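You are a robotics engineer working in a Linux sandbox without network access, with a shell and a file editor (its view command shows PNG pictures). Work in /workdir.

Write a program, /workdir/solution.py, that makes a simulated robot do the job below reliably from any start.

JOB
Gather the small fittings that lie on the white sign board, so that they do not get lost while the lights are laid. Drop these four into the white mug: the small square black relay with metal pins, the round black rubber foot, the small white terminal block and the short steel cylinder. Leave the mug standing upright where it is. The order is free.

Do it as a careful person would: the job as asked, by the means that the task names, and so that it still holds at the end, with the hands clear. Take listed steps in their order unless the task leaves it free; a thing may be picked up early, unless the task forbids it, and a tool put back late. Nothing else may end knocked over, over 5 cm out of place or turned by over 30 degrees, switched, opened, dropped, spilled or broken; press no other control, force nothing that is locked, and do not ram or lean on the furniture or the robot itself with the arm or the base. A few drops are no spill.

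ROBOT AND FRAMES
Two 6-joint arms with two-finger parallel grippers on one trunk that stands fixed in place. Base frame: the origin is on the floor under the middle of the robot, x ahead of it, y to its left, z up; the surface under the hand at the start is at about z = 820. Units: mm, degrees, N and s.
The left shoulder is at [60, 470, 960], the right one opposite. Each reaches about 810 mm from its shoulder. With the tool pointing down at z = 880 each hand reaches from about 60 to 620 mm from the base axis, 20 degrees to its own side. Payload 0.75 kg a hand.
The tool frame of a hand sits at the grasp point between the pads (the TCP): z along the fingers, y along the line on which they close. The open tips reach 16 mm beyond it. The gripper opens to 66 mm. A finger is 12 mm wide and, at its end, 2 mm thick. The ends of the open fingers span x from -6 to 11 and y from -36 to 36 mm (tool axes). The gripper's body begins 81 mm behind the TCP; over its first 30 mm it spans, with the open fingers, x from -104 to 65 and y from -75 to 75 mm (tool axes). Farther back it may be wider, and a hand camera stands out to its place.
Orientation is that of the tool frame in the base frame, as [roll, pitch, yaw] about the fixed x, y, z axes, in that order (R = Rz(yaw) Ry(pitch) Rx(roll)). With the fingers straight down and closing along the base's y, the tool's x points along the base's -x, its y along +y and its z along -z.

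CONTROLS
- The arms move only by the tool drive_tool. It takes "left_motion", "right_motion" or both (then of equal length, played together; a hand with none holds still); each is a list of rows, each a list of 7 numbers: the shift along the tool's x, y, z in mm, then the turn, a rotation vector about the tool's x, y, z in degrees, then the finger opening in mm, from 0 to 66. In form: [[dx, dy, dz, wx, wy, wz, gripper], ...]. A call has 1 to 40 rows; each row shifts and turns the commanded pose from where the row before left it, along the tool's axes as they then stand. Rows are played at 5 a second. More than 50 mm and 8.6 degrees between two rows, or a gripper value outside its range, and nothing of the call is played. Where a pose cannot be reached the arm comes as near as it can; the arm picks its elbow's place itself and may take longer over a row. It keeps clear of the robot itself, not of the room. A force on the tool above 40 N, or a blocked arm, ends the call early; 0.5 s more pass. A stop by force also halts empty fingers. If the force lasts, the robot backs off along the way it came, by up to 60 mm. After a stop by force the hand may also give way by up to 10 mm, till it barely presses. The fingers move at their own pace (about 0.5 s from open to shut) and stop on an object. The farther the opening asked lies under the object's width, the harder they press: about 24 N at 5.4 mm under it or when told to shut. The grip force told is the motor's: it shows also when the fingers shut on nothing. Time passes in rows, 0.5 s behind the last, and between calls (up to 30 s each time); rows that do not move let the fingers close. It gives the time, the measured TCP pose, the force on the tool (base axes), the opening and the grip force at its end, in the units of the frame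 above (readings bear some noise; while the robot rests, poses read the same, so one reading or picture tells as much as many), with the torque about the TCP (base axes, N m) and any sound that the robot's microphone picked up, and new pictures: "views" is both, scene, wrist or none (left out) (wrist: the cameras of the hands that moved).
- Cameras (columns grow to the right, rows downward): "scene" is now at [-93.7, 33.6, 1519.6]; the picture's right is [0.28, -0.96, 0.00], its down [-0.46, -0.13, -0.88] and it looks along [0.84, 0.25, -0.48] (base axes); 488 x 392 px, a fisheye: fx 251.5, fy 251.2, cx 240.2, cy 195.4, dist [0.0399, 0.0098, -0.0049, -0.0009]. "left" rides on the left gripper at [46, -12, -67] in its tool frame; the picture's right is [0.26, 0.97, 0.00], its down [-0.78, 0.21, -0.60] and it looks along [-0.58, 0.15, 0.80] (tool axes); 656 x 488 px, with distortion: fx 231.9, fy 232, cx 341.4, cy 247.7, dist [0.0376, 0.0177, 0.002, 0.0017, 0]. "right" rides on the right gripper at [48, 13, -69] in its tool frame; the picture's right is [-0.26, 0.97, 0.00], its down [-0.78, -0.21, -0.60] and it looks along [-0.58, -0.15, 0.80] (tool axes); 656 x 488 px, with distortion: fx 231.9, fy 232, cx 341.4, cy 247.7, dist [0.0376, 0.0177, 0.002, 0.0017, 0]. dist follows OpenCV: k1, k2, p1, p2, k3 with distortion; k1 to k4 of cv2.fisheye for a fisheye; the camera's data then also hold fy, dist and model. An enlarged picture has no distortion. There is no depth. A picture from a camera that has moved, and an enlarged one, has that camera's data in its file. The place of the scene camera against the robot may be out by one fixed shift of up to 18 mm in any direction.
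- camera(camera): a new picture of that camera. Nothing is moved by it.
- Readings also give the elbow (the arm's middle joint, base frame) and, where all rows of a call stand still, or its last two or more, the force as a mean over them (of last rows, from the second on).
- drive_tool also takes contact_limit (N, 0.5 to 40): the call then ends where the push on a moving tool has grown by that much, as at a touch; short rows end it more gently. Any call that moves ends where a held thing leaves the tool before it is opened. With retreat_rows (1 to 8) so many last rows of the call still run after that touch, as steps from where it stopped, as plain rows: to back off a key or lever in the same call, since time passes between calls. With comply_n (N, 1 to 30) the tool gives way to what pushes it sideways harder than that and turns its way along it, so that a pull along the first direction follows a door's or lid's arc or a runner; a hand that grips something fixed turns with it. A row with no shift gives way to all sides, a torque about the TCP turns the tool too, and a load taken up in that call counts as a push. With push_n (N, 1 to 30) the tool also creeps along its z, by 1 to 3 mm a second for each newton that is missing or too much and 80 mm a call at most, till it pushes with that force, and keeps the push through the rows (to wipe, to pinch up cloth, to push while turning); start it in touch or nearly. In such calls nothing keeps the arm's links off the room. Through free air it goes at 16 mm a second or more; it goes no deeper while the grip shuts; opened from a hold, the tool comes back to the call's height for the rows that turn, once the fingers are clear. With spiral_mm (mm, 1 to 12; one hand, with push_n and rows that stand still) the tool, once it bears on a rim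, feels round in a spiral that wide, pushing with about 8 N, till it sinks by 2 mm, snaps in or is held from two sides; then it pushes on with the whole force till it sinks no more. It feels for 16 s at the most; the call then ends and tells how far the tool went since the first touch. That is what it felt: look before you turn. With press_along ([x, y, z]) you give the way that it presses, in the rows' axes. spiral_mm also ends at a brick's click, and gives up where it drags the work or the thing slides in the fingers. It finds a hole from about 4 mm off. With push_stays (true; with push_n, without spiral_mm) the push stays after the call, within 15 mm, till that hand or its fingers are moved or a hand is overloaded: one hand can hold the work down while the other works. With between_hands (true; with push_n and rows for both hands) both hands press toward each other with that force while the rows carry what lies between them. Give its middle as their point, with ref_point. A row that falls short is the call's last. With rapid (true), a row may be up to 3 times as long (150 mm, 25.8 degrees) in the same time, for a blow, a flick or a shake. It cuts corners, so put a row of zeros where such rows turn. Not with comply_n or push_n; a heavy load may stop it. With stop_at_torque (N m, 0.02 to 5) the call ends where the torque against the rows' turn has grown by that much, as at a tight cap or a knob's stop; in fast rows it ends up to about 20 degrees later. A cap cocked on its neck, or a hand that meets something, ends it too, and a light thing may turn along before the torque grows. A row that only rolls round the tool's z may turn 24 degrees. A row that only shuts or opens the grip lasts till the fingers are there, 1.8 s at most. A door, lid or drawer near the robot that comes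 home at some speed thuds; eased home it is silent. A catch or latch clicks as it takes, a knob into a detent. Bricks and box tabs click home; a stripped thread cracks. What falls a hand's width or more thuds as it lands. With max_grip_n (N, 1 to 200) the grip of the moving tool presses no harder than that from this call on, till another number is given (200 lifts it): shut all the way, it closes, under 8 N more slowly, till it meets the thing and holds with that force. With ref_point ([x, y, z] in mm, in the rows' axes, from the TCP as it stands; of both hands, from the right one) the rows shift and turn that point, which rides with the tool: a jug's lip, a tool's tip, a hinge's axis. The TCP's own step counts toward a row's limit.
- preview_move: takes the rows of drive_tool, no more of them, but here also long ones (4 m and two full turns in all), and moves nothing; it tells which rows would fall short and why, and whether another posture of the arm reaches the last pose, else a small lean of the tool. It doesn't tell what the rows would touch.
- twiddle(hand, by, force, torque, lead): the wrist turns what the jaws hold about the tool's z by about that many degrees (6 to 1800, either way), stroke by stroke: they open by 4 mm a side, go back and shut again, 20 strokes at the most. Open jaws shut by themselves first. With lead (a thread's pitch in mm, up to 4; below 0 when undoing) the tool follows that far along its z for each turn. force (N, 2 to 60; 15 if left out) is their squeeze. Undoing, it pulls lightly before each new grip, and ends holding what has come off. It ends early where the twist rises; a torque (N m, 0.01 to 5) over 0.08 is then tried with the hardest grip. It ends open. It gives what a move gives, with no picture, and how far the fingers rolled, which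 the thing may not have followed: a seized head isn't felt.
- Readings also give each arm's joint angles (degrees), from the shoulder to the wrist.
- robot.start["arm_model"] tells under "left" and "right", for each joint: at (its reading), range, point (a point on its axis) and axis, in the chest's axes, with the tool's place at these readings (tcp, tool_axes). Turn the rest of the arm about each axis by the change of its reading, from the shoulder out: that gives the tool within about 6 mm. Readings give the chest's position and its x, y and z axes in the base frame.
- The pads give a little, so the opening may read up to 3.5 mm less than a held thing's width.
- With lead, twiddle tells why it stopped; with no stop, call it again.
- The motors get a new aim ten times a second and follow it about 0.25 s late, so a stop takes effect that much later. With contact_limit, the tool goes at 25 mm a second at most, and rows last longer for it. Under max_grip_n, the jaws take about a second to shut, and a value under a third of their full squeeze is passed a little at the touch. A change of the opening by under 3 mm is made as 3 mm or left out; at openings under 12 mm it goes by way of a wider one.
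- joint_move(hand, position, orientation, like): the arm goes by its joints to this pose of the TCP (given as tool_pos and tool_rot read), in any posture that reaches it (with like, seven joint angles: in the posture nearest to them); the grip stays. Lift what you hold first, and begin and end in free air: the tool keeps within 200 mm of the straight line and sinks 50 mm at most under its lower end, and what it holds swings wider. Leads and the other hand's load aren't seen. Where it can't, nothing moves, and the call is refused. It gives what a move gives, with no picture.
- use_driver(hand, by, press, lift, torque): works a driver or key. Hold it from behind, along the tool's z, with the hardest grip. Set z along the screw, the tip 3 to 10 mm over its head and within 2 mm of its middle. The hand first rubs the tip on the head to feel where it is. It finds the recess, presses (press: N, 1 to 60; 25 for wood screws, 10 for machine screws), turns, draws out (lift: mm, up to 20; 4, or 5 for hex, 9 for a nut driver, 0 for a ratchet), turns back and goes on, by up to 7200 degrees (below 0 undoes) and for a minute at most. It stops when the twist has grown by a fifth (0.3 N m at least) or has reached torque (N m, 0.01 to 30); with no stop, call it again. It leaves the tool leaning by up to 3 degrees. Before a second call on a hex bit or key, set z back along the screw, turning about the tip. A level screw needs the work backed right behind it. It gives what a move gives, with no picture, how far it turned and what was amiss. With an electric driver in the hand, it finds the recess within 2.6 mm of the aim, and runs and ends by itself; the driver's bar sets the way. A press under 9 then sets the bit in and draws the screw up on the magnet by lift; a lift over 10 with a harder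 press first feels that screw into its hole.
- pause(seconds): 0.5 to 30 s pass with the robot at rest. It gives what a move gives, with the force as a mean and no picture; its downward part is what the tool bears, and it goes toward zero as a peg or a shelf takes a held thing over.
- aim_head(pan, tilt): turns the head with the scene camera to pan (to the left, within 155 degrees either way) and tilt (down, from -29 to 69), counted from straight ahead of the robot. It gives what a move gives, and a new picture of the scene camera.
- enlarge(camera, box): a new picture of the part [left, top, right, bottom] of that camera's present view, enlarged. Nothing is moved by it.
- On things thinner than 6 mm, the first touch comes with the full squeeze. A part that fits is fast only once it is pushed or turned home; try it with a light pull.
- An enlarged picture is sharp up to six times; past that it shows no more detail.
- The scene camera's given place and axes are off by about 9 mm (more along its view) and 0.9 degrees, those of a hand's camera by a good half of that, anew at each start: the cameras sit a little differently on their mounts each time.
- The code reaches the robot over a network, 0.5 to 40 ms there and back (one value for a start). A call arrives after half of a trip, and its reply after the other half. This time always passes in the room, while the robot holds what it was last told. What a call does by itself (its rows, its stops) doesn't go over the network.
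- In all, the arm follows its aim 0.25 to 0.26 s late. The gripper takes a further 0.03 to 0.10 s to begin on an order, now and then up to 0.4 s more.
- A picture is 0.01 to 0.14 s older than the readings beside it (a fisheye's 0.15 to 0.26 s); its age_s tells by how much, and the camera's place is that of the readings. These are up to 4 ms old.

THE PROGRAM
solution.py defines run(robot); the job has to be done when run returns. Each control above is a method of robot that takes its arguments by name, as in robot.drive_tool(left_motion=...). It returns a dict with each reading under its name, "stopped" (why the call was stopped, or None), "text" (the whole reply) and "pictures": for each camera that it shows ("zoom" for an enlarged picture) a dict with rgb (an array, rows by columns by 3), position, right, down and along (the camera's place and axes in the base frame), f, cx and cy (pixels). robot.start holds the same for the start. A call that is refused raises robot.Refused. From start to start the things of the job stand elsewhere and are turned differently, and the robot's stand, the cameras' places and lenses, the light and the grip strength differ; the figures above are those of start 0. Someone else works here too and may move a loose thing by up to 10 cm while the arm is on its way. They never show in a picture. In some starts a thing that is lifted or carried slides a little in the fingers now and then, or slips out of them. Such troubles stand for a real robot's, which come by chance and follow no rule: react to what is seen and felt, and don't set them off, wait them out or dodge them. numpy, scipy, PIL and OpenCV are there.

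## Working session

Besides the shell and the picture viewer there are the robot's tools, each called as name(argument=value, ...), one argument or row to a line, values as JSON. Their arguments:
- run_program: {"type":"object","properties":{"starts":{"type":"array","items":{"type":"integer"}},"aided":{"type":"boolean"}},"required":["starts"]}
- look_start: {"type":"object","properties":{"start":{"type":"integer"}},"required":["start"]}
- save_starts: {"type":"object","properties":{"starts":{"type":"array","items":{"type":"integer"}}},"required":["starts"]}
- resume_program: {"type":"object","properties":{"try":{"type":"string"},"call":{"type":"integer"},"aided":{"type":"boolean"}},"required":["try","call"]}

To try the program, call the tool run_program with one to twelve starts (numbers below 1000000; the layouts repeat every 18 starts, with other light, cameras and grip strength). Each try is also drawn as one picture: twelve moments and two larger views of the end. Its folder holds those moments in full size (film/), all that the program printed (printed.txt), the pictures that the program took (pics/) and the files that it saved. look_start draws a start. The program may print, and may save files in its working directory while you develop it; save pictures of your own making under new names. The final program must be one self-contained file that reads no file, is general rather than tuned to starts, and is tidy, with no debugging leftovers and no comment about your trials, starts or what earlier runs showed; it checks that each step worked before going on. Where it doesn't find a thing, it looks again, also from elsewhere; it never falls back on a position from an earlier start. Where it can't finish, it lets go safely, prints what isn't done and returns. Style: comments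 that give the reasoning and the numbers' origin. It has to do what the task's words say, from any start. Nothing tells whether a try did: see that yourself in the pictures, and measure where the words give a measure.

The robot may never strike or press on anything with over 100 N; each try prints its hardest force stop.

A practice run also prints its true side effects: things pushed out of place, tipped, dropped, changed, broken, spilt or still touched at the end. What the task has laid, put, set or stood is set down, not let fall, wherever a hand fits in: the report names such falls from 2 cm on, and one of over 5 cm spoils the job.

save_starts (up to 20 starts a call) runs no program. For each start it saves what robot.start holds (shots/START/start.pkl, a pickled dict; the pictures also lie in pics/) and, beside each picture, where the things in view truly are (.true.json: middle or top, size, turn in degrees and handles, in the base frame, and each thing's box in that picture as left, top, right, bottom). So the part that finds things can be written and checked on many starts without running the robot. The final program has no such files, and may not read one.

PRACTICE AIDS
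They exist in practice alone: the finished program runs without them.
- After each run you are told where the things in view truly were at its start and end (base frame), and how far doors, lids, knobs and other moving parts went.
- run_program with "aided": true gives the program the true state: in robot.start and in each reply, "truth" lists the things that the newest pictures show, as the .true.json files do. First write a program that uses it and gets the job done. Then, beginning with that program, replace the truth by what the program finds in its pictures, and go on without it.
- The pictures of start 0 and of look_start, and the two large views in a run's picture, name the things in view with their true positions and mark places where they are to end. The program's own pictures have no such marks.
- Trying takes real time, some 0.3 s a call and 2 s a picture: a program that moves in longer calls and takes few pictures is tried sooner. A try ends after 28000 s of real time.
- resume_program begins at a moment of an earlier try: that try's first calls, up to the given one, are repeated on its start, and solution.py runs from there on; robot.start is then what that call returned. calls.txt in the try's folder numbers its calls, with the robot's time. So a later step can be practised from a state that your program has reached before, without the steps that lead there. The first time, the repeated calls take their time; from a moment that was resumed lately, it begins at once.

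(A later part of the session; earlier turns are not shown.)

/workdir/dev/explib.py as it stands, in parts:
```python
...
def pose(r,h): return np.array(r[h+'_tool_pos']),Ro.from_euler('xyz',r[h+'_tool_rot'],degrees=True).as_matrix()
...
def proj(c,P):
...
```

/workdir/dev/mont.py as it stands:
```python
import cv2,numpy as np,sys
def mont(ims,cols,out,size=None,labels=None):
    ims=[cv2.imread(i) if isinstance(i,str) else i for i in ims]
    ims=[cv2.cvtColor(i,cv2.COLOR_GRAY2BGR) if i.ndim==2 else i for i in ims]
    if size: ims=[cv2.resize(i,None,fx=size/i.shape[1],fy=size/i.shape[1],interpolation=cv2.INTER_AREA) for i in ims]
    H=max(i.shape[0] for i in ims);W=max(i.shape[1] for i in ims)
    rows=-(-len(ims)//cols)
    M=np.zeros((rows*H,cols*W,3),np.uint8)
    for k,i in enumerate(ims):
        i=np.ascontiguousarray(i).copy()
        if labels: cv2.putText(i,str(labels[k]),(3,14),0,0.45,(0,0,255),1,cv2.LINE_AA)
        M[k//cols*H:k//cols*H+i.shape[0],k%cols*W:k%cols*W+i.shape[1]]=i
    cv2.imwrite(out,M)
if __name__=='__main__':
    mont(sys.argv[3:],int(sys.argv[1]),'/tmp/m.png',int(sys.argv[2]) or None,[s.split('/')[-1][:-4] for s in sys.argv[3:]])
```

run_program(
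  starts=[3,7],
  aided=true,
)

```text
start 3: the program ran to its end; ended at 87 s after 63 calls; force stops 0; side effects: none; picture: runs/003_start3/film.png
truly, at the start (base frame, mm): small black relay middle [457.0, 226.0, 824.0], turned 46.0 degrees; mug middle [557.0, 52.0, 867.0], turned -93.0 degrees; terminal block middle [568.0, -68.0, 826.0], turned -26.0 degrees; rubber bumper middle [638.0, 243.0, 824.0], turned 33.0 degrees; steel sign standoff middle [381.0, -55.0, 829.0], turned 174.0 degrees; curled blue liner scrap middle [405.0, -319.0, 834.0], its own corners [[438.0, -392.0, 837.0], [435.0, -289.0, 829.0], [439.0, -287.0, 827.0], [438.0, -387.0, 837.0]], 66% lying open; self-adhesive light strip middle [533.0, -290.0, 829.0], its own corners [[502.0, -295.0, 821.0], [881.0, -155.0, 823.0], [881.0, -155.0, 829.0], [500.0, -300.0, 821.0]], 98% lying open; blue backing liner middle [535.0, -290.0, 829.0], its own corners [[462.0, -279.0, 826.0], [880.0, -154.0, 823.0], [880.0, -154.0, 829.0], [461.0, -283.0, 822.0]], 99% lying open
truly, at the end (base frame, mm): small black relay middle [457.0, 226.0, 824.0], turned 46.0 degrees; mug middle [557.0, 52.0, 867.0], turned -93.0 degrees; terminal block middle [568.0, -68.0, 826.0], turned -26.0 degrees; rubber bumper middle [638.0, 243.0, 824.0], turned 33.0 degrees; steel sign standoff middle [381.0, -55.0, 829.0], turned 174.0 degrees; curled blue liner scrap middle [405.0, -319.0, 834.0], its own corners [[438.0, -392.0, 837.0], [435.0, -289.0, 829.0], [439.0, -287.0, 827.0], [438.0, -387.0, 837.0]], 66% lying open; self-adhesive light strip middle [533.0, -290.0, 829.0], its own corners [[502.0, -295.0, 821.0], [881.0, -155.0, 823.0], [881.0, -155.0, 829.0], [500.0, -300.0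, 821.0]], 98% lying open; blue backing liner middle [535.0, -290.0, 829.0], its own corners [[462.0, -279.0, 826.0], [880.0, -154.0, 823.0], [880.0, -154.0, 829.0], [461.0, -283.0, 822.0]], 99% lying open
truly, parts that move: black smartphone side button slides from 0 (shut) to 1 (open) mm: -0 at the start, -0 to -0 on the way, -0 at the end
.5 -7.9] [-0.9  0.3 -0.6] [-10.8, -16.5, -6.6] [53.8, 19.9, 0.0, 72.0, -0.3, 89.1, 0.5] None
cal right [ 330. -100.  960.] err [-0.3 -1.8 -1.3] [-0.5  0.2 -0.2] [1.4, 2.5, 6.5] [53.8, 21.3, 0.0, 80.2, -0.1, 79.0, 0.1] None
cal right [ 330.    0. 1000.] err [ 1.6 -5.9 -9. ] [-0.9  0.4 -0.2] [-11.4, -21.3, -6.3] [59.7, 31.2, 0.0, 58.3, 0.0, 81.6, -0.3] None
cal right [ 400.    0. 1000.] err [-4.1 -4.5 -9.7] [-1.6  0.8  0.4] [-13.6, -18.6, -5.8] [54.3, 32.6, 0.0, 57.4, -0.2, 71.8, -0.3] None
cal right [400.   0. 980.] err [ -1.6   0.3 -26.6] [-2.5  1.9  0.1] [12.9, 19.2, 0.2] [54.2, 28.5, 0.0, 73.7, 0.2, 50.8, -0.1] None
cal right [ 400. -150. 1000.] err [  0.8   4.7 -18.5] [-1.3  1.5  0.2] [14.4, 14.1, 0.5] [43.6, 17.5, 0.0, 81.8, 0.1, 72.7, 0.1] None
cal right [ 400. -150. 1000.] err [-0.5 -1.9 -7.4] [-0.2  0.8 -0.7] [-14.4, -13.9, -6.3] [43.0, 22.2, 0.0, 72.1, 0.3, 86.4, -44.7] None
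cal right [ 400. -150. 1000.] err [ 0.2 -1.3 -6.4] [-0.7  0.5  0.3] [-0.6, -1.4, 2.8] [43.2, 22.5, 0.0, 71.5, -0.1, 86.9, 44.5] None
cal right [ 400. -150. 1000.] err [ 0.9 -0.4 -6.8] [-0.5  0.4  0.3] [1.6, 1.4, 3.6] [43.2, 22.6, 0.0, 71.4, 0.0, 86.6, 79.5] None
cal right [ 450. -300. 1000.] err [  0.8   1.7 -16.7] [-1.   2.2 -0.1] [18.0, 8.9, 3.4] [23.7, 15.8, 0.0, 83.7, 0.0, 82.9, 0.2] None
cal right [ 450. -300.  900.] err [-0.9  0.4 -0.1] [-0.1  0.3  0. ] [3.0, 3.0, 5.9] [23.7, 18.9, 0.0, 95.8, 0.0, 65.7, 0.0] None
cal right [ 450. -300. 1000.] err [ -1.6   0.  -22. ] [-1.1  2.5  0. ] [-0.7, 0.4, -7.5] [23.6, 15.8, 0.0, 84.9, 0.0, 82.2, 0.0] None
None right [ 330. -500. 1060.] err [ 7.2  0.  -8.4] [0.1 1.2 0.4] [11.7, -0.6, 2.6] [-6.1, -14.4, 0.0, 107.1, 0.0, 88.5, -6.6] None
shape right [ 250. -120. 1060.] err [-1.6 -3.5 -5.6] [-0.5  0.4  0.1] [-6.6, -13.9, -8.7] [61.4, 7.2, 0.0, 82.0, 0.1, 91.5, 61.3] None
shape right [ 250. -120. 1060.] err [-0.4 -1.1 -5.1] [-1.   0.3 -0.6] [-4.2, -7.4, -2.6] [61.6, 7.9, 0.0, 80.9, -0.2, 92.1, -27.9] None
shape right [ 250. -120. 1060.] err [ 0.1  0.7 -4. ] [-0.5  0.2  0.6] [4.6, 4.9, 6.3] [47.5, 24.7, 0.0, 66.1, 33.1, 117.0, 55.0] None
shape right [ 250. -120. 1060.] err [ 0.5  0.5 -4.9] [-0.4  0.4  0.3] [4.5, 5.0, 5.4] [47.3, 24.7, 0.0, 66.3, 33.3, 116.8, 55.0] None
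shape right [ 250. -120. 1060.] err [  2.1   3.1 -14.2] [-1.8  1.2 -0.7] [9.2, 16.2, 6.6] [61.4, 9.7, 0.0, 80.3, 0.2, 92.2, -28.0] None
shape right [ 250. -120. 1060.] err [-0.6 -1.1 -3.7] [-0.4  0.4  0.5] [-0.4, -8.0, -1.3] [80.7, -0.2, 0.0, 100.7, -42.4, 76.0, 89.5] None

start 7: the program ran to its end; ended at 86 s after 63 calls; force stops 0; side effects: none; picture: runs/003_start7/film.png
truly, at the start (base frame, mm): small black relay middle [371.0, 229.0, 824.0], turned 169.0 degrees; mug middle [499.0, 115.0, 867.0], turned 26.0 degrees; terminal block middle [452.0, -115.0, 826.0], turned 63.0 degrees; rubber bumper middle [495.0, 268.0, 824.0], turned -4.0 degrees; steel sign standoff middle [393.0, -44.0, 829.0], turned -87.0 degrees; curled blue liner scrap middle [405.0, -319.0, 834.0], its own corners [[438.0, -392.0, 837.0], [435.0, -289.0, 829.0], [439.0, -287.0, 827.0], [438.0, -387.0, 837.0]], 66% lying open; self-adhesive light strip middle [533.0, -290.0, 829.0], its own corners [[502.0, -295.0, 821.0], [881.0, -155.0, 823.0], [881.0, -155.0, 829.0], [500.0, -300.0, 821.0]], 98% lying open; blue backing liner middle [535.0, -290.0, 829.0], its own corners [[462.0, -279.0, 826.0], [880.0, -154.0, 823.0], [880.0, -154.0, 829.0], [461.0, -283.0, 822.0]], 99% lying open
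truly, at the end (base frame, mm): small black relay middle [371.0, 229.0, 824.0], turned 169.0 degrees; mug middle [499.0, 115.0, 867.0], turned 26.0 degrees; terminal block middle [452.0, -115.0, 826.0], turned 63.0 degrees; rubber bumper middle [495.0, 268.0, 824.0], turned -4.0 degrees; steel sign standoff middle [393.0, -44.0, 829.0], turned -87.0 degrees; curled blue liner scrap middle [405.0, -319.0, 834.0], its own corners [[438.0, -392.0, 837.0], [435.0, -289.0, 829.0], [439.0, -287.0, 827.0], [438.0, -387.0, 837.0]], 66% lying open; self-adhesive light strip middle [533.0, -290.0, 829.0], its own corners [[502.0, -295.0, 821.0], [881.0, -155.0, 823.0], [881.0, -155.0, 829.0], [500.0, -300.0, 821.0]], 98% lying open; blue backing liner middle [535.0, -290.0, 829.0], its own corners [[462.0, -279.0, 826.0], [880.0, -154.0, 823.0], [880.0, -154.0, 829.0], [461.0, -283.0, 822.0]], 99% lying open
truly, parts that move: black smartphone side button slides from 0 (shut) to 1 (open) mm: -0 at the start, -0 to -0 on the way, -0 at the end
.9 -7.9] [-0.5  0.3 -0.5] [-9.4, -14.3, -6.7] [53.8, 20.1, 0.0, 71.6, -0.1, 88.9, 0.3] None
cal right [ 330. -100.  960.] err [ 0.5 -0.4  0.2] [-0.3  0.1 -0.2] [1.0, 1.0, 5.5] [53.8, 21.4, 0.0, 79.7, -0.1, 79.3, 0.1] None
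cal right [ 330.    0. 1000.] err [-1.  -2.9 -6.4] [-0.7  0.6 -0.4] [-11.2, -19.4, -6.1] [60.0, 31.5, 0.0, 57.3, 0.2, 82.1, 0.2] None
cal right [ 400.    0. 1000.] err [-4.3 -2.7 -2.8] [-0.9  0.8  0.2] [-4.8, -6.3, 1.0] [54.3, 32.4, 0.0, 56.7, 0.1, 72.1, -0.1] None
cal right [400.   0. 980.] err [ -1.1   0.1 -27.4] [-2.5  1.8  0.2] [13.6, 18.3, -0.4] [54.2, 28.7, 0.0, 73.6, 0.1, 50.8, -0.2] None
cal right [ 400. -150. 1000.] err [ -1.2   2.5 -19.3] [-1.4  1.5  0.2] [12.3, 11.5, 0.2] [43.6, 17.0, 0.0, 82.8, 0.0, 72.3, 0.0] None
cal right [ 400. -150. 1000.] err [-1.8 -1.5 -5.8] [-0.3  0.7 -0.5] [-13.2, -13.1, -4.8] [43.2, 22.1, 0.0, 72.0, 0.2, 86.6, -44.7] None
cal right [ 400. -150. 1000.] err [-0.2 -0.7 -6. ] [-0.4  0.5  0.5] [1.0, 0.8, 2.8] [43.2, 22.4, 0.0, 71.6, 0.1, 86.6, 44.3] None
cal right [ 400. -150. 1000.] err [-0.6 -0.5 -6.1] [-0.3  0.6  0.3] [-5.3, -4.6, -0.5] [43.2, 22.4, 0.0, 71.6, 0.2, 86.7, 79.6] None
cal right [ 450. -300. 1000.] err [ -0.2   1.7 -17.3] [-1.   2.2 -0.1] [17.5, 8.0, 1.9] [23.8, 15.7, 0.0, 84.0, -0.1, 82.7, 0.3] None
cal right [ 450. -300.  900.] err [-3.3 -0.3  0.3] [-0.2  0.1  0. ] [1.3, 0.6, 4.4] [23.7, 18.3, 0.0, 96.5, -0.1, 65.4, 0.1] None
cal right [ 450. -300. 1000.] err [ -3.2   0.3 -21.5] [-1.2  2.4  0.2] [1.5, -0.5, -8.6] [23.8, 15.5, 0.0, 85.2, -0.1, 82.1, 0.1] None
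None right [ 330. -500. 1060.] err [ 4.1  4.3 -8.2] [0.3 1.2 0.3] [14.1, -0.6, 3.9] [-5.5, -15.0, 0.0, 107.6, 0.2, 88.6, -5.8] None
shape right [ 250. -120. 1060.] err [ 1.6 -5.7 -3.8] [-0.4  0.3  0.2] [-7.7, -12.4, -7.5] [60.9, 7.1, 0.0, 81.8, 0.1, 91.6, 60.6] None
shape right [ 250. -120. 1060.] err [-0.7 -0.6 -5.6] [-0.8  0.3 -0.2] [-5.4, -9.7, -3.5] [61.6, 8.0, 0.0, 81.0, -0.1, 92.0, -28.2] None
shape right [ 250. -120. 1060.] err [ 0.   0.1 -3.1] [-0.5  0.1  0.6] [3.9, 4.1, 5.2] [47.5, 24.6, 0.0, 66.0, 33.0, 117.2, 55.0] None
shape right [ 250. -120. 1060.] err [-0.3  0.6 -4.2] [-0.6  0.4  0.1] [-1.9, 0.1, 0.7] [47.4, 24.6, 0.0, 66.3, 33.3, 116.9, 55.4] None
shape right [ 250. -120. 1060.] err [  1.3   2.7 -15.7] [-2.1  1.3 -0.4] [9.2, 15.9, 5.2] [61.5, 9.8, 0.0, 80.4, 0.1, 92.3, -28.1] None
shape right [ 250. -120. 1060.] err [-1.  -2.5 -5.1] [-0.8  0.7  0.3] [-0.4, -12.7, -4.3] [80.7, -0.3, 0.0, 100.9, -42.2, 76.2, 89.3] None
```

```bash
cd /workdir; ls runs runs/003_start3 ; ls runs/003_start3/pics | grep png | tr '\n' ' '; cd runs/003_start3/pics; python3 /workdir/dev/mont.py 3 0 $(ls *zoom.png | tail -6)
```

```text
runs:
002_start2
003_start3
003_start7

runs/003_start3:
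calls.txt
film
film.png
log.pkl
pics
printed.txt
solution.py
000_left.png 000_right.png 000_scene.png 003_scene.png 004_zoom.png 005_zoom.png 006_zoom.png 007_zoom.png 008_zoom.png 009_zoom.png 010_zoom.png 011_zoom.png 012_left.png 013_left.png 014_left.png 015_left.png 017_left.png 018_left.png 019_left.png 021_left.png 022_left.png 023_left.png 024_left.png 025_left.png 027_left.png 028_left.png 029_left.png 031_left.png 032_left.png 034_left.png 035_left.png 037_right.png 039_right.png 040_right.png 041_right.png 042_right.png 044_right.png 045_right.png 046_right.png 047_right.png 049_right.png 050_right.png 051_right.png 052_right.png 053_right.png 055_right.png 056_right.png 057_right.png 059_right.png 060_right.png 064_zoom.png 066_zoom.png 069_zoom.png 071_zoom.png 073_zoom.png 076_zoom.png 
```

View /tmp/m.png

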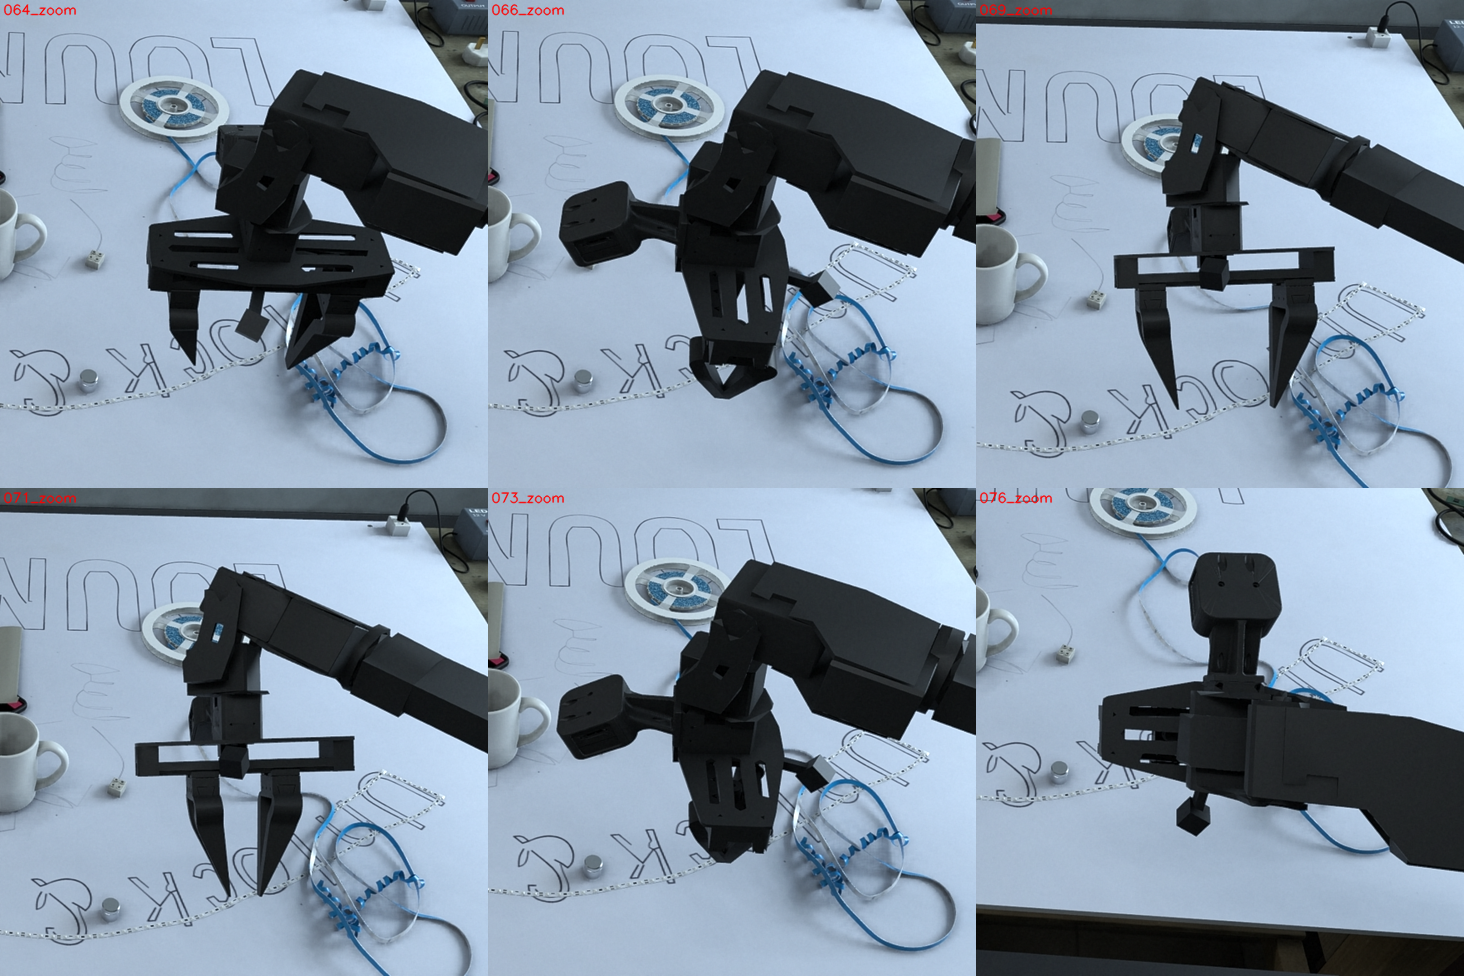

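```bash
cd /workdir; cat > dev/ana.py <<'E'
import sys; sys.path.insert(0,'/workdir/dev')
import numpy as np,pickle,cv2
from scipy.spatial.transform import Rotation as Ro
from scipy.optimize import least_squares
from explib import proj,pose
from mont import mont
np.set_printoptions(precision=1,suppress=True,linewidth=200)
def load(run):
    am,L=pickle.load(open(f'/workdir/runs/{run}/log.pkl','rb'))
    for e in L:
        for p in e[3]['pictures'].values():
            if p['rgb'].ndim<3: p['rgb']=cv2.imdecode(p['rgb'],1)[...,::-1].copy()
    return am,L
X0,X1,Y0,Y1=230,830,-380,480
def grid(res,z=820):
    xs=np.arange(X1,X0,-res);ys=np.arange(Y1,Y0,-res)
    Y,X=np.meshgrid(ys,xs); return np.stack([X,Y,np.full_like(X,z)],-1)
def ortho(c,G):
    uv=proj(c,G.reshape(-1,3)).reshape(*G.shape[:2],2).astype(np.float32)
    h,w=c['rgb'].shape[:2]
    d=G-c['position']
    ok=(uv[...,0]>1)&(uv[...,0]<w-2)&(uv[...,1]>1)&(uv[...,1]<h-2)&(d@c['along']>0.45*np.linalg.norm(d,axis=-1))
    return cv2.remap(c['rgb'],uv[...,0],uv[...,1],cv2.INTER_CUBIC),ok
def mosaic(cs,G):
    out=np.zeros(G.shape[:2]+(3,),np.uint8)
    for c in cs:
        im,ok=ortho(c,G); out[ok]=im[ok]
    return out
if __name__=='__main__':
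  ims=[]
  for run in ['003_start3','003_start7']:
    am,L=load(run)
    cs=[e[3]['pictures']['zoom'] for e in L if e[1]=='tile']
    print([round(c['f']) for c in cs])
    ims.append(mosaic(cs,grid(1.0))[...,::-1])
  mont(ims,2,'/tmp/m.png')
E
python3 dev/ana.py
```

```text
[1268, 1392, 1390, 1272, 1327, 1410, 1412, 1336]
[1270, 1392, 1390, 1270, 1327, 1410, 1412, 1334]
```

View /tmp/m.png

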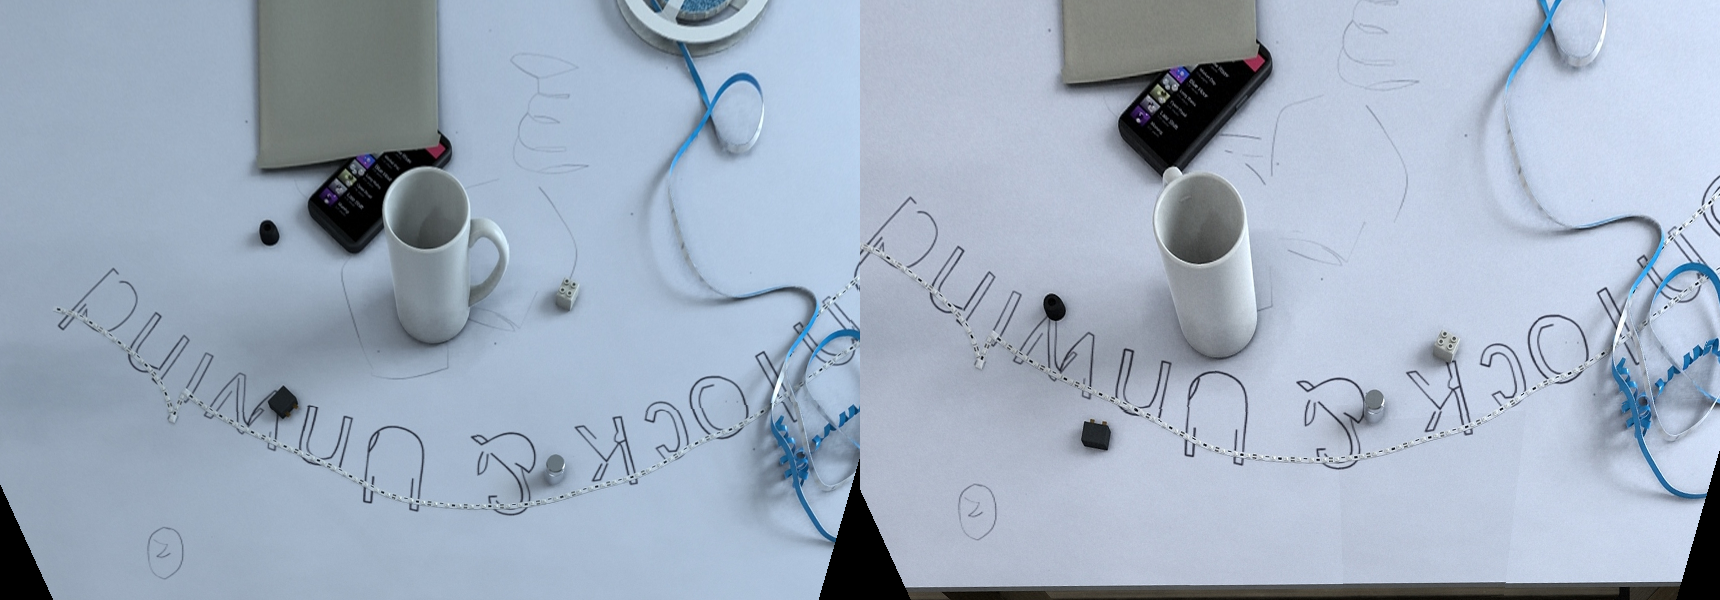

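```bash
cd /workdir; cat > dev/reg.py <<'E'
from ana import *
def hp(im):
    g=np.log(cv2.cvtColor(im,cv2.COLOR_RGB2GRAY).astype(np.float32)+8)
    return cv2.GaussianBlur(g,(0,0),1.0)-cv2.GaussianBlur(g,(0,0),5)
def moved(c,x):
    R=Ro.from_rotvec(x[:3],degrees=True).as_matrix()
    return dict(c,position=c['position']+x[3:],right=R@c['right'],down=R@c['down'],along=R@c['along'])
def register(c0,M,G,x0=None):
    x=np.zeros(6) if x0 is None else x0.copy()
    for S in (60,20,6,4):
        c=moved(c0,x); im,ok=ortho(c,G); A=hp(im)
        g=cv2.cvtColor(im,cv2.COLOR_RGB2GRAY); ok&=cv2.medianBlur(g,11)>0.55*np.percentile(g[ok],75)
        P=[];U=[];h=22
        for r in range(h+2,A.shape[0]-h-2,16):
            for q in range(h+2,A.shape[1]-h-2,16):
                if not ok[r-h:r+h+1,q-h:q+h+1].all(): continue
                t=A[r-h:r+h+1,q-h:q+h+1]
                if t.std()<0.02: continue
                r0,q0=max(0,r-h-S),max(0,q-h-S)
                W=M[r0:r+h+S+1,q0:q+h+S+1]
                m=cv2.matchTemplate(W,t,cv2.TM_CCOEFF_NORMED); _,v,_,(a,b)=cv2.minMaxLoc(m)
                if v<0.55 or not(0<a<m.shape[1]-1 and 0<b<m.shape[0]-1): continue
                da=0.5*(m[b,a-1]-m[b,a+1])/(m[b,a-1]-2*v+m[b,a+1]-1e-9);db=0.5*(m[b-1,a]-m[b+1,a])/(m[b-1,a]-2*v+m[b+1,a]-1e-9)
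                P.append([X1-(r0+b+db+h),Y1-(q0+a+da+h),820]);U.append(proj(c,G[r,q])[0])
        if len(P)<10: return None
        P=np.array(P);U=np.array(U)
        for fs in (10,3,1):
            x=least_squares(lambda x:np.r_[(proj(moved(c0,x),P)-U).ravel(),x*0.02],x,loss='cauchy',f_scale=fs).x
        e=np.linalg.norm(proj(moved(c0,x),P)-U,axis=1)
    return x,(e<1.5).sum(),len(e)
if __name__=='__main__':
  # top centres read off the mosaic (col,row) fix the head camera's pose against the truth
  marks={'003_start3':[((284,400),(457,226,829)),((269,229),(638,243,829)),((568,288),(568,-68,832)),((556,463),(381,-55,839)),((426,208),(557,71,915))],
         '003_start7':[((236,434),(371,229,829)),((193,302),(495,268,829)),((586,342),(452,-115,832)),((514,399),(393,-44,839)),((340,217),(482,107,915))]}
  for run in marks:
    am,L=load(run)
    cs=[e[3]['pictures']['zoom'] for e in L if e[1]=='tile']
    U=np.array([proj(cs[0],[X1-m[0][1],Y1-m[0][0],820])[0] for m in marks[run]]);P=np.array([m[1] for m in marks[run]],float)
    s=least_squares(lambda x:np.r_[(proj(moved(cs[0],x),P)-U).ravel()/1.5,x[:3]/0.9,x[3:]/12],np.zeros(6));print(run,s.x,s.fun)
    cs=[moved(c,s.x) for c in cs]
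    G=grid(1.0);M=hp(mosaic(cs,G))
    for e in L:
        if e[1]!='cal': continue
        h=list(e[3]['pictures'])[0];c=e[3]['pictures'][h];p,R=pose(e[3],h)
        o=register(c,M,G)
        if o is None: print(h,p,'fail');continue
        x=o[0];dR=Ro.from_rotvec(x[:3],degrees=True).as_matrix()
        tcp=c['position']+x[3:]+dR@(p-c['position'])-p
        print(h[0],p,np.array(e[3][h+'_joint angles'])[[0,1,3,4,5,6]].round(),'rot base',x[:3],'tool',R.T@x[:3],'cam',x[3:],'tcp',tcp,o[1:])
E
cd dev; python3 reg.py
```

```text
003_start3 [ 1.1 -1.1  0.3 -4.   7.4 17.5] [-0.7 -0.4 -0.1 -0.4  0.6 -0.3  0.3 -0.4 -0.1  1.4  1.2 -1.2  0.3 -0.3  0.6  1.5]
l [ 327.6  254.6 1015.4] [ 39.  -2. 101.  -0.  82.   0.] rot base [ 1.8 -0.4  3. ] tool [-1.6  0.8 -3. ] cam [ 1.2  1.2 -2.8] tcp [ 2.6  5.7 -3. ] (np.int64(79), 79)
l [329.7 251.4 960.8] [ 39.   1. 108.  -0.  71.   0.] rot base [ 1.3 -0.7  2.6] tool [-1.5  0.3 -2.6] cam [-0.   3.  -3.7] tcp [ 1.7  6.7 -3.6] (np.int64(52), 52)
l [ 329.3  250.9 1003.5] [ 39.   0. 101.  -0.  81.   0.] rot base [ 2.  -0.4  2.9] tool [-1.7  0.9 -2.9] cam [ 1.6  0.1 -3.8] tcp [ 2.9  4.7 -4.1] (np.int64(79), 80)
l [ 329.1  250.4 1006.7] [ 39.   0. 100.   0.  82.  30.] rot base [ 1.8 -0.6  2.8] tool [-1.8 -0.2 -2.8] cam [ 2.   0.8 -3.8] tcp [ 2.2  5.3 -3.1] (np.int64(118), 120)
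l [ 329.8  250.9 1007.5] [ 39.   0. 100.  -0.  82. -29.] rot base [2.1 0.3 3. ] tool [-0.4  2.1 -3. ] cam [3.4 0.6 0.1] tcp [ 4.9  4.7 -1.4] (np.int64(185), 187)
l [ 328.2  250.7 1015.5] [39.  8. 89. -0. 98. -0.] rot base [ 3.2 -0.8  3. ] tool [-2.   1.5 -3.7] cam [ 2.1 -3.5 -1.6] tcp [ 3.4  2.5 -1.5] (np.int64(90), 96)
l [ 330.6  248.8 1010. ] [ 39.  -9. 111.   0.  65.  -0.] rot base [1.4 0.7 2.7] tool [-1.2  1.5 -2.5] cam [ 3.6 -0.3 -1.5] tcp [ 4.2  3.7 -2.9] (np.int64(146), 147)
l [ 330.1  102.3 1014.8] [54. 20. 71.  0. 89.  0.] rot base [ 2.  -0.3  3.2] tool [-1.4  1.4 -3.2] cam [ 2.7 -0.3 -3. ] tcp [ 4.7  4.3 -3.8] (np.int64(203), 203)
l [330.2 100.6 960.1] [54. 21. 80.  0. 79.  0.] rot base [ 1.9 -0.1  2.9] tool [-1.2  1.5 -2.9] cam [ 3.2  0.2 -2.3] tcp [ 4.8  4.4 -3.2] (np.int64(148), 150)
l [331.8   3.4 992.5] [60. 32. 57.  0. 83. -0.] rot base [1.6 0.2 3.1] tool [-1.1  1.4 -2.9] cam [ 3.  -0.7 -4.8] tcp [ 5.   3.1 -6.1] (np.int64(164), 168)
l [398.2   0.9 990.7] [54. 34. 56.  0. 72. -0.] rot base [1.4 0.9 2.7] tool [-1.   1.7 -2.6] cam [ 2.9 -1.8 -4.5] tcp [ 4.3  1.9 -6.4] (np.int64(86), 89)
l [399.6  -1.2 953.3] [54. 29. 73.  0. 51. -0.] rot base [1.3 1.3 2.2] tool [-0.7  1.9 -2.1] cam [ 3.4 -2.4 -3.8] tcp [ 4.4  0.7 -6.3] (np.int64(71), 77)
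l [399.7 147.6 980.2] [44. 17. 83.  0. 72.  0.] rot base [1.6 0.2 2.9] tool [-1.4  1.3 -2.7] cam [ 2.9 -1.8 -3.7] tcp [ 4.1  2.5 -4.6] (np.int64(114), 115)
l [397.8 150.3 994. ] [44. 22. 72. -0. 86. 45.] rot base [ 1.8 -0.5  2.9] tool [-1.8 -0.6 -2.9] cam [ 3.  -1.  -5.2] tcp [ 2.8  3.5 -4.2] (np.int64(98), 102)
l [398.6 150.5 993.6] [ 43.  22.  72.   0.  87. -45.] rot base [2.1 0.6 3. ] tool [ 0.5  2.1 -3. ] cam [ 4.5  0.5 -2.3] tcp [ 6.2  3.8 -4. ] (np.int64(141), 145)
l [398.4 150.3 994.5] [ 43.  22.  71.   0.  87. -80.] rot base [ 2.2 -0.   3. ] tool [ 1.2  1.8 -3. ] cam [ 2.1  1.6 -2.2] tcp [ 4.5  3.5 -4. ] (np.int64(150), 151)
l [451.1 298.4 983.6] [24. 16. 83.  0. 83. -0.] rot base [1.8 0.7 2.7] tool [-1.3  1.4 -2.8] cam [ 4.3 -0.3 -1.5] tcp [ 3.6  4.1 -2.2] (np.int64(115), 118)
l [449.8 300.1 900. ] [24. 19. 96.  0. 66. -0.] rot base [1.6 0.7 2.6] tool [-1.2  1.3 -2.6] cam [ 3.4  0.3 -1.2] tcp [ 2.8  4.4 -2. ] (np.int64(52), 55)
l [448.8 301.  979.3] [24. 16. 85.  0. 82. -0.] rot base [1.7 0.4 2.9] tool [-1.3  1.  -2.9] cam [ 3.1  0.4 -2.6] tcp [ 2.9  4.8 -3. ] (np.int64(112), 114)
r [ 327.8 -255.5 1015.6] [ 39.  -2. 101.   0.  82.   0.] rot base [-2.9  1.6 -2.1] tool [1.2 3.  2.1] cam [ 8.7 -1.6 -1.8] tcp [ 7.4 -6.7 -3.8] (np.int64(114), 119)
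r [ 330.1 -250.9  961. ] [ 39.   1. 108.   0.  71.   0.] rot base [-2.8  1.7 -1.9] tool [1.1 3.1 1.9] cam [ 8.9 -1.4 -0.6] tcp [ 7.5 -6.3 -2.8] (np.int64(95), 99)
r [ 330.6 -250.5 1003.4] [ 39.   0. 100.   0.  82.  -0.] rot base [-2.9  1.5 -2. ] tool [1.2 3.  2.1] cam [ 8.6 -1.1 -2.9] tcp [ 7.3 -6.2 -4.8] (np.int64(114), 119)
r [ 330.  -250.3 1006.8] [ 39.   0. 100.   0.  82. -30.] rot base [-3.   1.5 -2.2] tool [-0.4  3.3  2.2] cam [ 7.8  1.5 -1.6] tcp [ 7.2 -3.2 -4.2] (np.int64(303), 304)
r [ 329.4 -251.  1007.4] [ 39.   0. 100.  -0.  82.  30.] rot base [-2.7  1.3 -2. ] tool [2.4 1.8 2. ] cam [ 8.2 -4.8 -3.8] tcp [ 6.3 -9.8 -4.4] (np.int64(101), 106)
r [ 329.1 -252.  1015.4] [39.  8. 89.  0. 98.  0.] rot base [-3.3  0.9 -2.2] tool [1.3 2.8 2.6] cam [ 8.  -1.1 -2.3] tcp [ 6.9 -6.7 -3. ] (np.int64(126), 135)
r [ 330.6 -249.6 1010.3] [ 39.  -9. 111.  -0.  65.  -0.] rot base [-2.3  2.  -1.9] tool [0.9 3.  1.8] cam [ 8.6 -1.8 -2.3] tcp [ 7.4 -5.9 -5.4] (np.int64(100), 105)
r [ 329.  -103.5 1012.1] [54. 20. 72. -0. 89.  0.] rot base [-3.1  0.6 -2.3] tool [1.3 2.9 2.3] cam [ 9.  -1.8 -1.2] tcp [ 9.3 -7.2 -3.1] (np.int64(280), 292)
r [ 329.7 -101.8  958.7] [54. 21. 80. -0. 79.  0.] rot base [-3.2  0.8 -2. ] tool [1.2 3.  2. ] cam [10.  -1.6  0. ] tcp [ 9.9 -6.8 -2.1] (np.int64(257), 265)
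r [331.6  -5.9 991. ] [60. 31. 58.  0. 82. -0.] rot base [-3.   1.  -2.2] tool [0.9 3.1 2.1] cam [10.  -2.3 -0.6] tcp [10.5 -7.  -3.5] (np.int64(246), 250)
r [395.9  -4.5 990.3] [54. 33. 57. -0. 72. -0.] rot base [-2.5  1.8 -1.9] tool [0.6 3.1 1.8] cam [ 9.7 -2.1 -1.9] tcp [ 9.6 -6.  -5.4] (np.int64(140), 150)
r [398.4   0.3 953.4] [54. 28. 74.  0. 51. -0.] rot base [-2.4  2.  -1.5] tool [0.5 3.1 1.4] cam [ 9.2 -1.  -2.4] tcp [ 9.  -4.1 -6.3] (np.int64(92), 98)
r [ 400.8 -145.3  981.5] [44. 18. 82.  0. 73.  0.] rot base [-2.6  1.5 -1.9] tool [1.1 2.8 1.8] cam [ 8.6 -0.9 -2.9] tcp [ 7.9 -5.4 -5.4] (np.int64(130), 139)
r [ 399.5 -151.9  992.6] [ 43.  22.  72.   0.  86. -45.] rot base [-3.1  1.2 -2.3] tool [-1.1  3.1  2.3] cam [ 5.   2.6 -1.5] tcp [ 5.3 -1.8 -4.2] (np.int64(321), 333)
r [ 400.2 -151.3  993.6] [43. 22. 72. -0. 87. 44.] rot base [-2.7  1.2 -2.2] tool [2.7 1.2 2.3] cam [ 7.1 -6.3 -2.7] tcp [  5.  -11.3  -2.9] (np.int64(145), 155)
r [ 400.9 -150.4  993.2] [43. 23. 71.  0. 87. 80.] rot base [-2.5  1.3 -1.9] tool [ 2.8 -0.4  1.9] cam [ 5.1 -9.5 -3.1] tcp [  2.2 -13.4  -2. ] (np.int64(109), 112)
r [ 450.8 -298.3  983.3] [24. 16. 84.  0. 83.  0.] rot base [-2.2  2.  -2.3] tool [1.2 2.7 2.4] cam [ 5.2 -0.6 -3. ] tcp [ 2.8 -5.2 -4.8] (np.int64(85), 93)
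r [ 449.1 -299.6  899.9] [24. 19. 96.  0. 66.  0.] rot base [-2.1  2.  -1.7] tool [1.1 2.7 1.7] cam [ 5.5 -1.  -2.2] tcp [ 3.2 -4.9 -4. ] (np.int64(25), 41)
r [ 448.4 -300.   978. ] [24. 16. 85.  0. 82.  0.] rot base [-2.3  2.1 -2.1] tool [1.2 2.8 2.1] cam [ 5.7 -0.9 -3.2] tcp [ 3.3 -5.3 -4.9] (np.int64(72), 89)
003_start7 [-0.   1.  -0.5 -6.1 -6.3  2.2] [-0.8 -2.1 -0.6  0.4  0.8 -0.4  0.6 -0.7  0.   2.8 -0.   1.1 -0.6 -0.5 -0.5  0.2]
l [ 327.7  255.1 1015.9] [ 39.  -2. 100.  -0.  82.   0.] rot base [ 4.1 -1.8 -2.5] tool [-4.4  1.2  2.5] cam [ 0.6 -1.4  7.9] tcp [2.  1.5 8. ] (np.int64(68), 70)
l [329.1 252.  962.3] [ 39.   1. 108.  -0.  71.  -0.] rot base [ 3.8 -1.8 -3.3] tool [-4.1  1.   3.3] cam [1.1 0.1 8.4] tcp [2.1 2.  8.5] (np.int64(53), 61)
l [ 329.1  251.9 1003.9] [ 39.   0. 101.  -0.  81.  -0.] rot base [ 4.  -1.8 -2.8] tool [-4.4  1.1  2.7] cam [ 0.7 -1.5  6.4] tcp [2.1 1.2 6.6] (np.int64(58), 62)
l [ 329.5  251.3 1008.3] [ 39.  -0. 100.   0.  82.  30.] rot base [ 4.4 -2.3 -2.8] tool [-4.8 -1.6  2.6] cam [-1.5 -2.5  4.6] tcp [1.6 0.4 7.1] (np.int64(91), 97)
l [ 329.3  250.8 1008.8] [ 39.  -0. 100.   0.  82. -30.] rot base [ 3.4 -1.9 -2.7] tool [-3.1  2.5  2.5] cam [0.7 1.2 8.9] tcp [1.4 4.1 7.7] (np.int64(195), 198)
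l [ 328.4  252.1 1015.1] [39.  8. 90. -0. 98. -1.] rot base [ 4.3 -2.8 -2.3] tool [-5.6  0.6  0.8] cam [-3.9 -6.6  7. ] tcp [-0.3 -1.9  8.1] (np.int64(51), 53)
l [ 330.2  250.1 1010.9] [ 39.  -9. 111.   0.  66.  -0.] rot base [ 4.  -1.8 -2.9] tool [-3.5  1.2  3.8] cam [0.3 2.  7. ] tcp [0.6 3.1 6.7] (np.int64(102), 104)
l [ 330.   101.6 1013.4] [54. 20. 71.  0. 89.  0.] rot base [ 3. -3. -2.] tool [-4.2  0.7  2. ] cam [-0.5  0.4  6.6] tcp [2.1 2.6 7. ] (np.int64(171), 181)
l [329.8 100.3 960.5] [54. 21. 80.  0. 79.  0.] rot base [ 3.  -2.4 -2.7] tool [-3.8  1.   2.7] cam [ 0.9 -0.3  8.9] tcp [2.5 1.5 9. ] (np.int64(140), 147)
l [331.6   2.6 992.2] [60. 32. 57.  0. 82. -0.] rot base [ 3.1 -3.2 -1.7] tool [-4.   1.1  2.3] cam [-2.2 -0.6  7.5] tcp [-0.1  1.4  7.5] (np.int64(172), 174)
l [397.    1.2 995.3] [54. 33. 56. -0. 72.  0.] rot base [ 3.8 -2.8 -2. ] tool [-3.6  1.4  3.3] cam [-2.2 -0.9  7.6] tcp [-1.4  0.6  7. ] (np.int64(77), 81)
l [399.2   1.1 954.7] [54. 28. 73.  0. 51. -0.] rot base [ 3.8 -2.8 -2.6] tool [-2.9  1.4  4.3] cam [-2.7  0.2  6.6] tcp [-3.1  0.4  5.8] (np.int64(59), 67)
l [398.8 147.  982.4] [44. 17. 83.  0. 72. -0.] rot base [ 3.8 -2.2 -2.8] tool [-3.8  1.   3.4] cam [-0.8 -1.2  6.6] tcp [0.1 0.4 6.5] (np.int64(81), 88)
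l [398.1 151.1 992.6] [43. 22. 72.  0. 86. 44.] rot base [ 4.2 -2.3 -2.2] tool [-4.2 -2.4  2.1] cam [-0.5 -3.7  4.4] tcp [ 2.8 -0.6  7.5] (np.int64(91), 110)
l [400.6 151.1 994. ] [ 43.  23.  71.  -0.  87. -45.] rot base [ 3.2 -2.  -2.1] tool [-2.1  3.1  2. ] cam [-0.5  0.  10.4] tcp [0.3 3.4 8.4] (np.int64(150), 156)
l [400.1 150.2 993.9] [ 43.  23.  71.   0.  87. -80.] rot base [ 3.3 -1.9 -2.1] tool [0.1 3.8 2. ] cam [-0.7  0.4 12.8] tcp [0.1 5.  9.8] (np.int64(134), 136)
l [451.3 299.2 982.6] [24. 16. 84.  0. 83. -0.] rot base [ 4.  -1.2 -2.9] tool [-4.2  0.5  2.7] cam [-0.5 -1.9  7.2] tcp [0.7 0.6 7.7] (np.int64(100), 111)
l [447.7 301.6 898. ] [24. 19. 96.  0. 66. -0.] rot base [ 3.7 -1.1 -3.6] tool [-3.9  0.5  3.6] cam [-0.4 -1.   8. ] tcp [0.5 0.4 8.5] (np.int64(34), 40)
l [448.  301.6 977.5] [23. 16. 85.  0. 82. -0.] rot base [ 4.  -1.1 -2.8] tool [-4.2  0.6  2.7] cam [ 0.1 -1.4  6.4] tcp [1.2 1.2 6.9] (np.int64(90), 103)
r [ 327.9 -254.4 1017.5] [ 39.  -2. 100.   0.  82.   0.] rot base [-2.6 -2.7  0.3] tool [ 3.7 -0.5 -0.3] cam [-2.6  0.   4.9] tcp [ 0.6 -2.8  6.5] (np.int64(82), 91)
r [ 329.8 -250.7  962.2] [ 39.   1. 108.   0.  72.   0.] rot base [-2.3 -2.4  1.2] tool [ 3.3 -0.4 -1.2] cam [-1.3 -0.1  5.2] tcp [ 1.2 -1.8  6.5] (np.int64(73), 80)
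r [ 326.9 -252.5 1003.4] [ 39.  -0. 101.   0.  82.   0.] rot base [-2.5 -2.9  0.5] tool [ 3.8 -0.7 -0.3] cam [-2.9  1.6  2.3] tcp [ 0.6 -1.2  3.9] (np.int64(86), 92)
r [ 328.1 -251.8 1006.3] [ 39.  -0. 101.   0.  82. -30.] rot base [-2.4 -3.5  0.1] tool [4.2 1.  0. ] cam [-4.4  0.8  3.3] tcp [ 0.  -2.2  3.7] (np.int64(242), 249)
r [ 329.  -250.9 1009. ] [ 39.  -0. 100.   0.  82.  29.] rot base [-3.3 -2.4  0.4] tool [ 3.6 -1.9 -0.3] cam [-1.7  7.3  2.6] tcp [1.3 3.7 5.3] (np.int64(104), 121)
r [ 328.8 -252.1 1017.1] [39.  8. 89.  0. 98.  0.] rot base [-2.7 -3.4 -0. ] tool [ 4.1 -0.9  1.2] cam [-4.5  3.7  2.1] tcp [ 0.2 -0.1  3.8] (np.int64(102), 113)
r [ 331.1 -250.6 1009.7] [ 39.  -9. 111.   0.  66.  -0.] rot base [-2.7 -2.7  0.2] tool [ 3.6 -0.4 -1.1] cam [-3.6  3.3  3.5] tcp [-1.   0.9  5. ] (np.int64(105), 106)
r [ 330.2 -101.9 1012.1] [54. 20. 72. -0. 89.  0.] rot base [-1.5 -3.8 -0.3] tool [ 4.  -1.1  0.4] cam [-6.2  3.4 -0.2] tcp [-1.3  1.4  1.9] (np.int64(227), 241)
r [ 330.5 -100.4  960.2] [54. 21. 80. -0. 79.  0.] rot base [-1.4 -3.5  0.4] tool [ 3.6 -0.9 -0.4] cam [-4.6  3.4  0.8] tcp [-0.6  2.   2.6] (np.int64(190), 211)
r [329.   -2.9 993.6] [60. 32. 57.  0. 82.  0.] rot base [-1.  -3.9 -0.6] tool [ 3.9 -1.1 -0.1] cam [-8.9  4.2 -0.9] tcp [-4.4  2.7  1.3] (np.int64(194), 206)
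r [395.7  -2.7 997.2] [54. 32. 57.  0. 72. -0.] rot base [-1.7 -3.6 -0.4] tool [ 3.8 -0.8 -0.9] cam [-9.7  5.3  2.8] tcp [-6.2  3.5  4.9] (np.int64(86), 103)
r [398.9   0.1 952.6] [54. 29. 74.  0. 51. -0.] rot base [-1.5 -3.3  0.3] tool [ 3.  -0.6 -1.8] cam [-9.4  4.1  3.2] tcp [-7.3  3.2  5. ] (np.int64(76), 93)
r [ 398.8 -147.5  980.7] [44. 17. 83.  0. 72.  0.] rot base [-2.1 -3.2  0.4] tool [ 3.7 -0.9 -1. ] cam [-4.9  4.2  0.5] tcp [-1.6  2.3  2.5] (np.int64(128), 141)
r [ 398.2 -151.5  994.2] [ 43.  22.  72.   0.  87. -45.] rot base [-2.1 -4.2 -0.2] tool [4.3 1.9 0.2] cam [-6.5  2.4  3.8] tcp [-1.2 -0.2  3.5] (np.int64(216), 231)
r [ 399.8 -150.7  994. ] [43. 22. 72.  0. 87. 44.] rot base [-2.4 -2.8 -0. ] tool [ 2.4 -2.9  0.1] cam [-4.   7.7 -1.1] tcp [-0.6  4.7  2.1] (np.int64(158), 171)
r [ 399.4 -150.5  993.9] [43. 22. 72.  0. 87. 80.] rot base [-1.9 -3.1  0.3] tool [-0.3 -3.6 -0.3] cam [-4.5  7.1 -1. ] tcp [-0.6  5.1  2.2] (np.int64(106), 117)
r [ 449.8 -298.3  982.7] [24. 16. 84. -0. 83.  0.] rot base [-3.6 -2.4  0.1] tool [ 4.2 -0.8  0. ] cam [-3.3  4.4  1.5] tcp [-0.4  0.1  3.4] (np.int64(85), 104)
r [ 446.7 -300.3  900.3] [24. 18. 96. -0. 65.  0.] rot base [-3.4 -2.1  0.9] tool [ 4.  -0.6 -0.9] cam [-2.7  4.3  1.3] tcp [-0.2  1.   2.9] (np.int64(35), 43)
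r [ 446.8 -299.7  978.5] [24. 16. 85. -0. 82.  0.] rot base [-3.5 -2.4  0.3] tool [ 4.2 -0.8 -0.1] cam [-3.4  3.5  1. ] tcp [-0.4 -0.6  2.9] (np.int64(79), 92)
```

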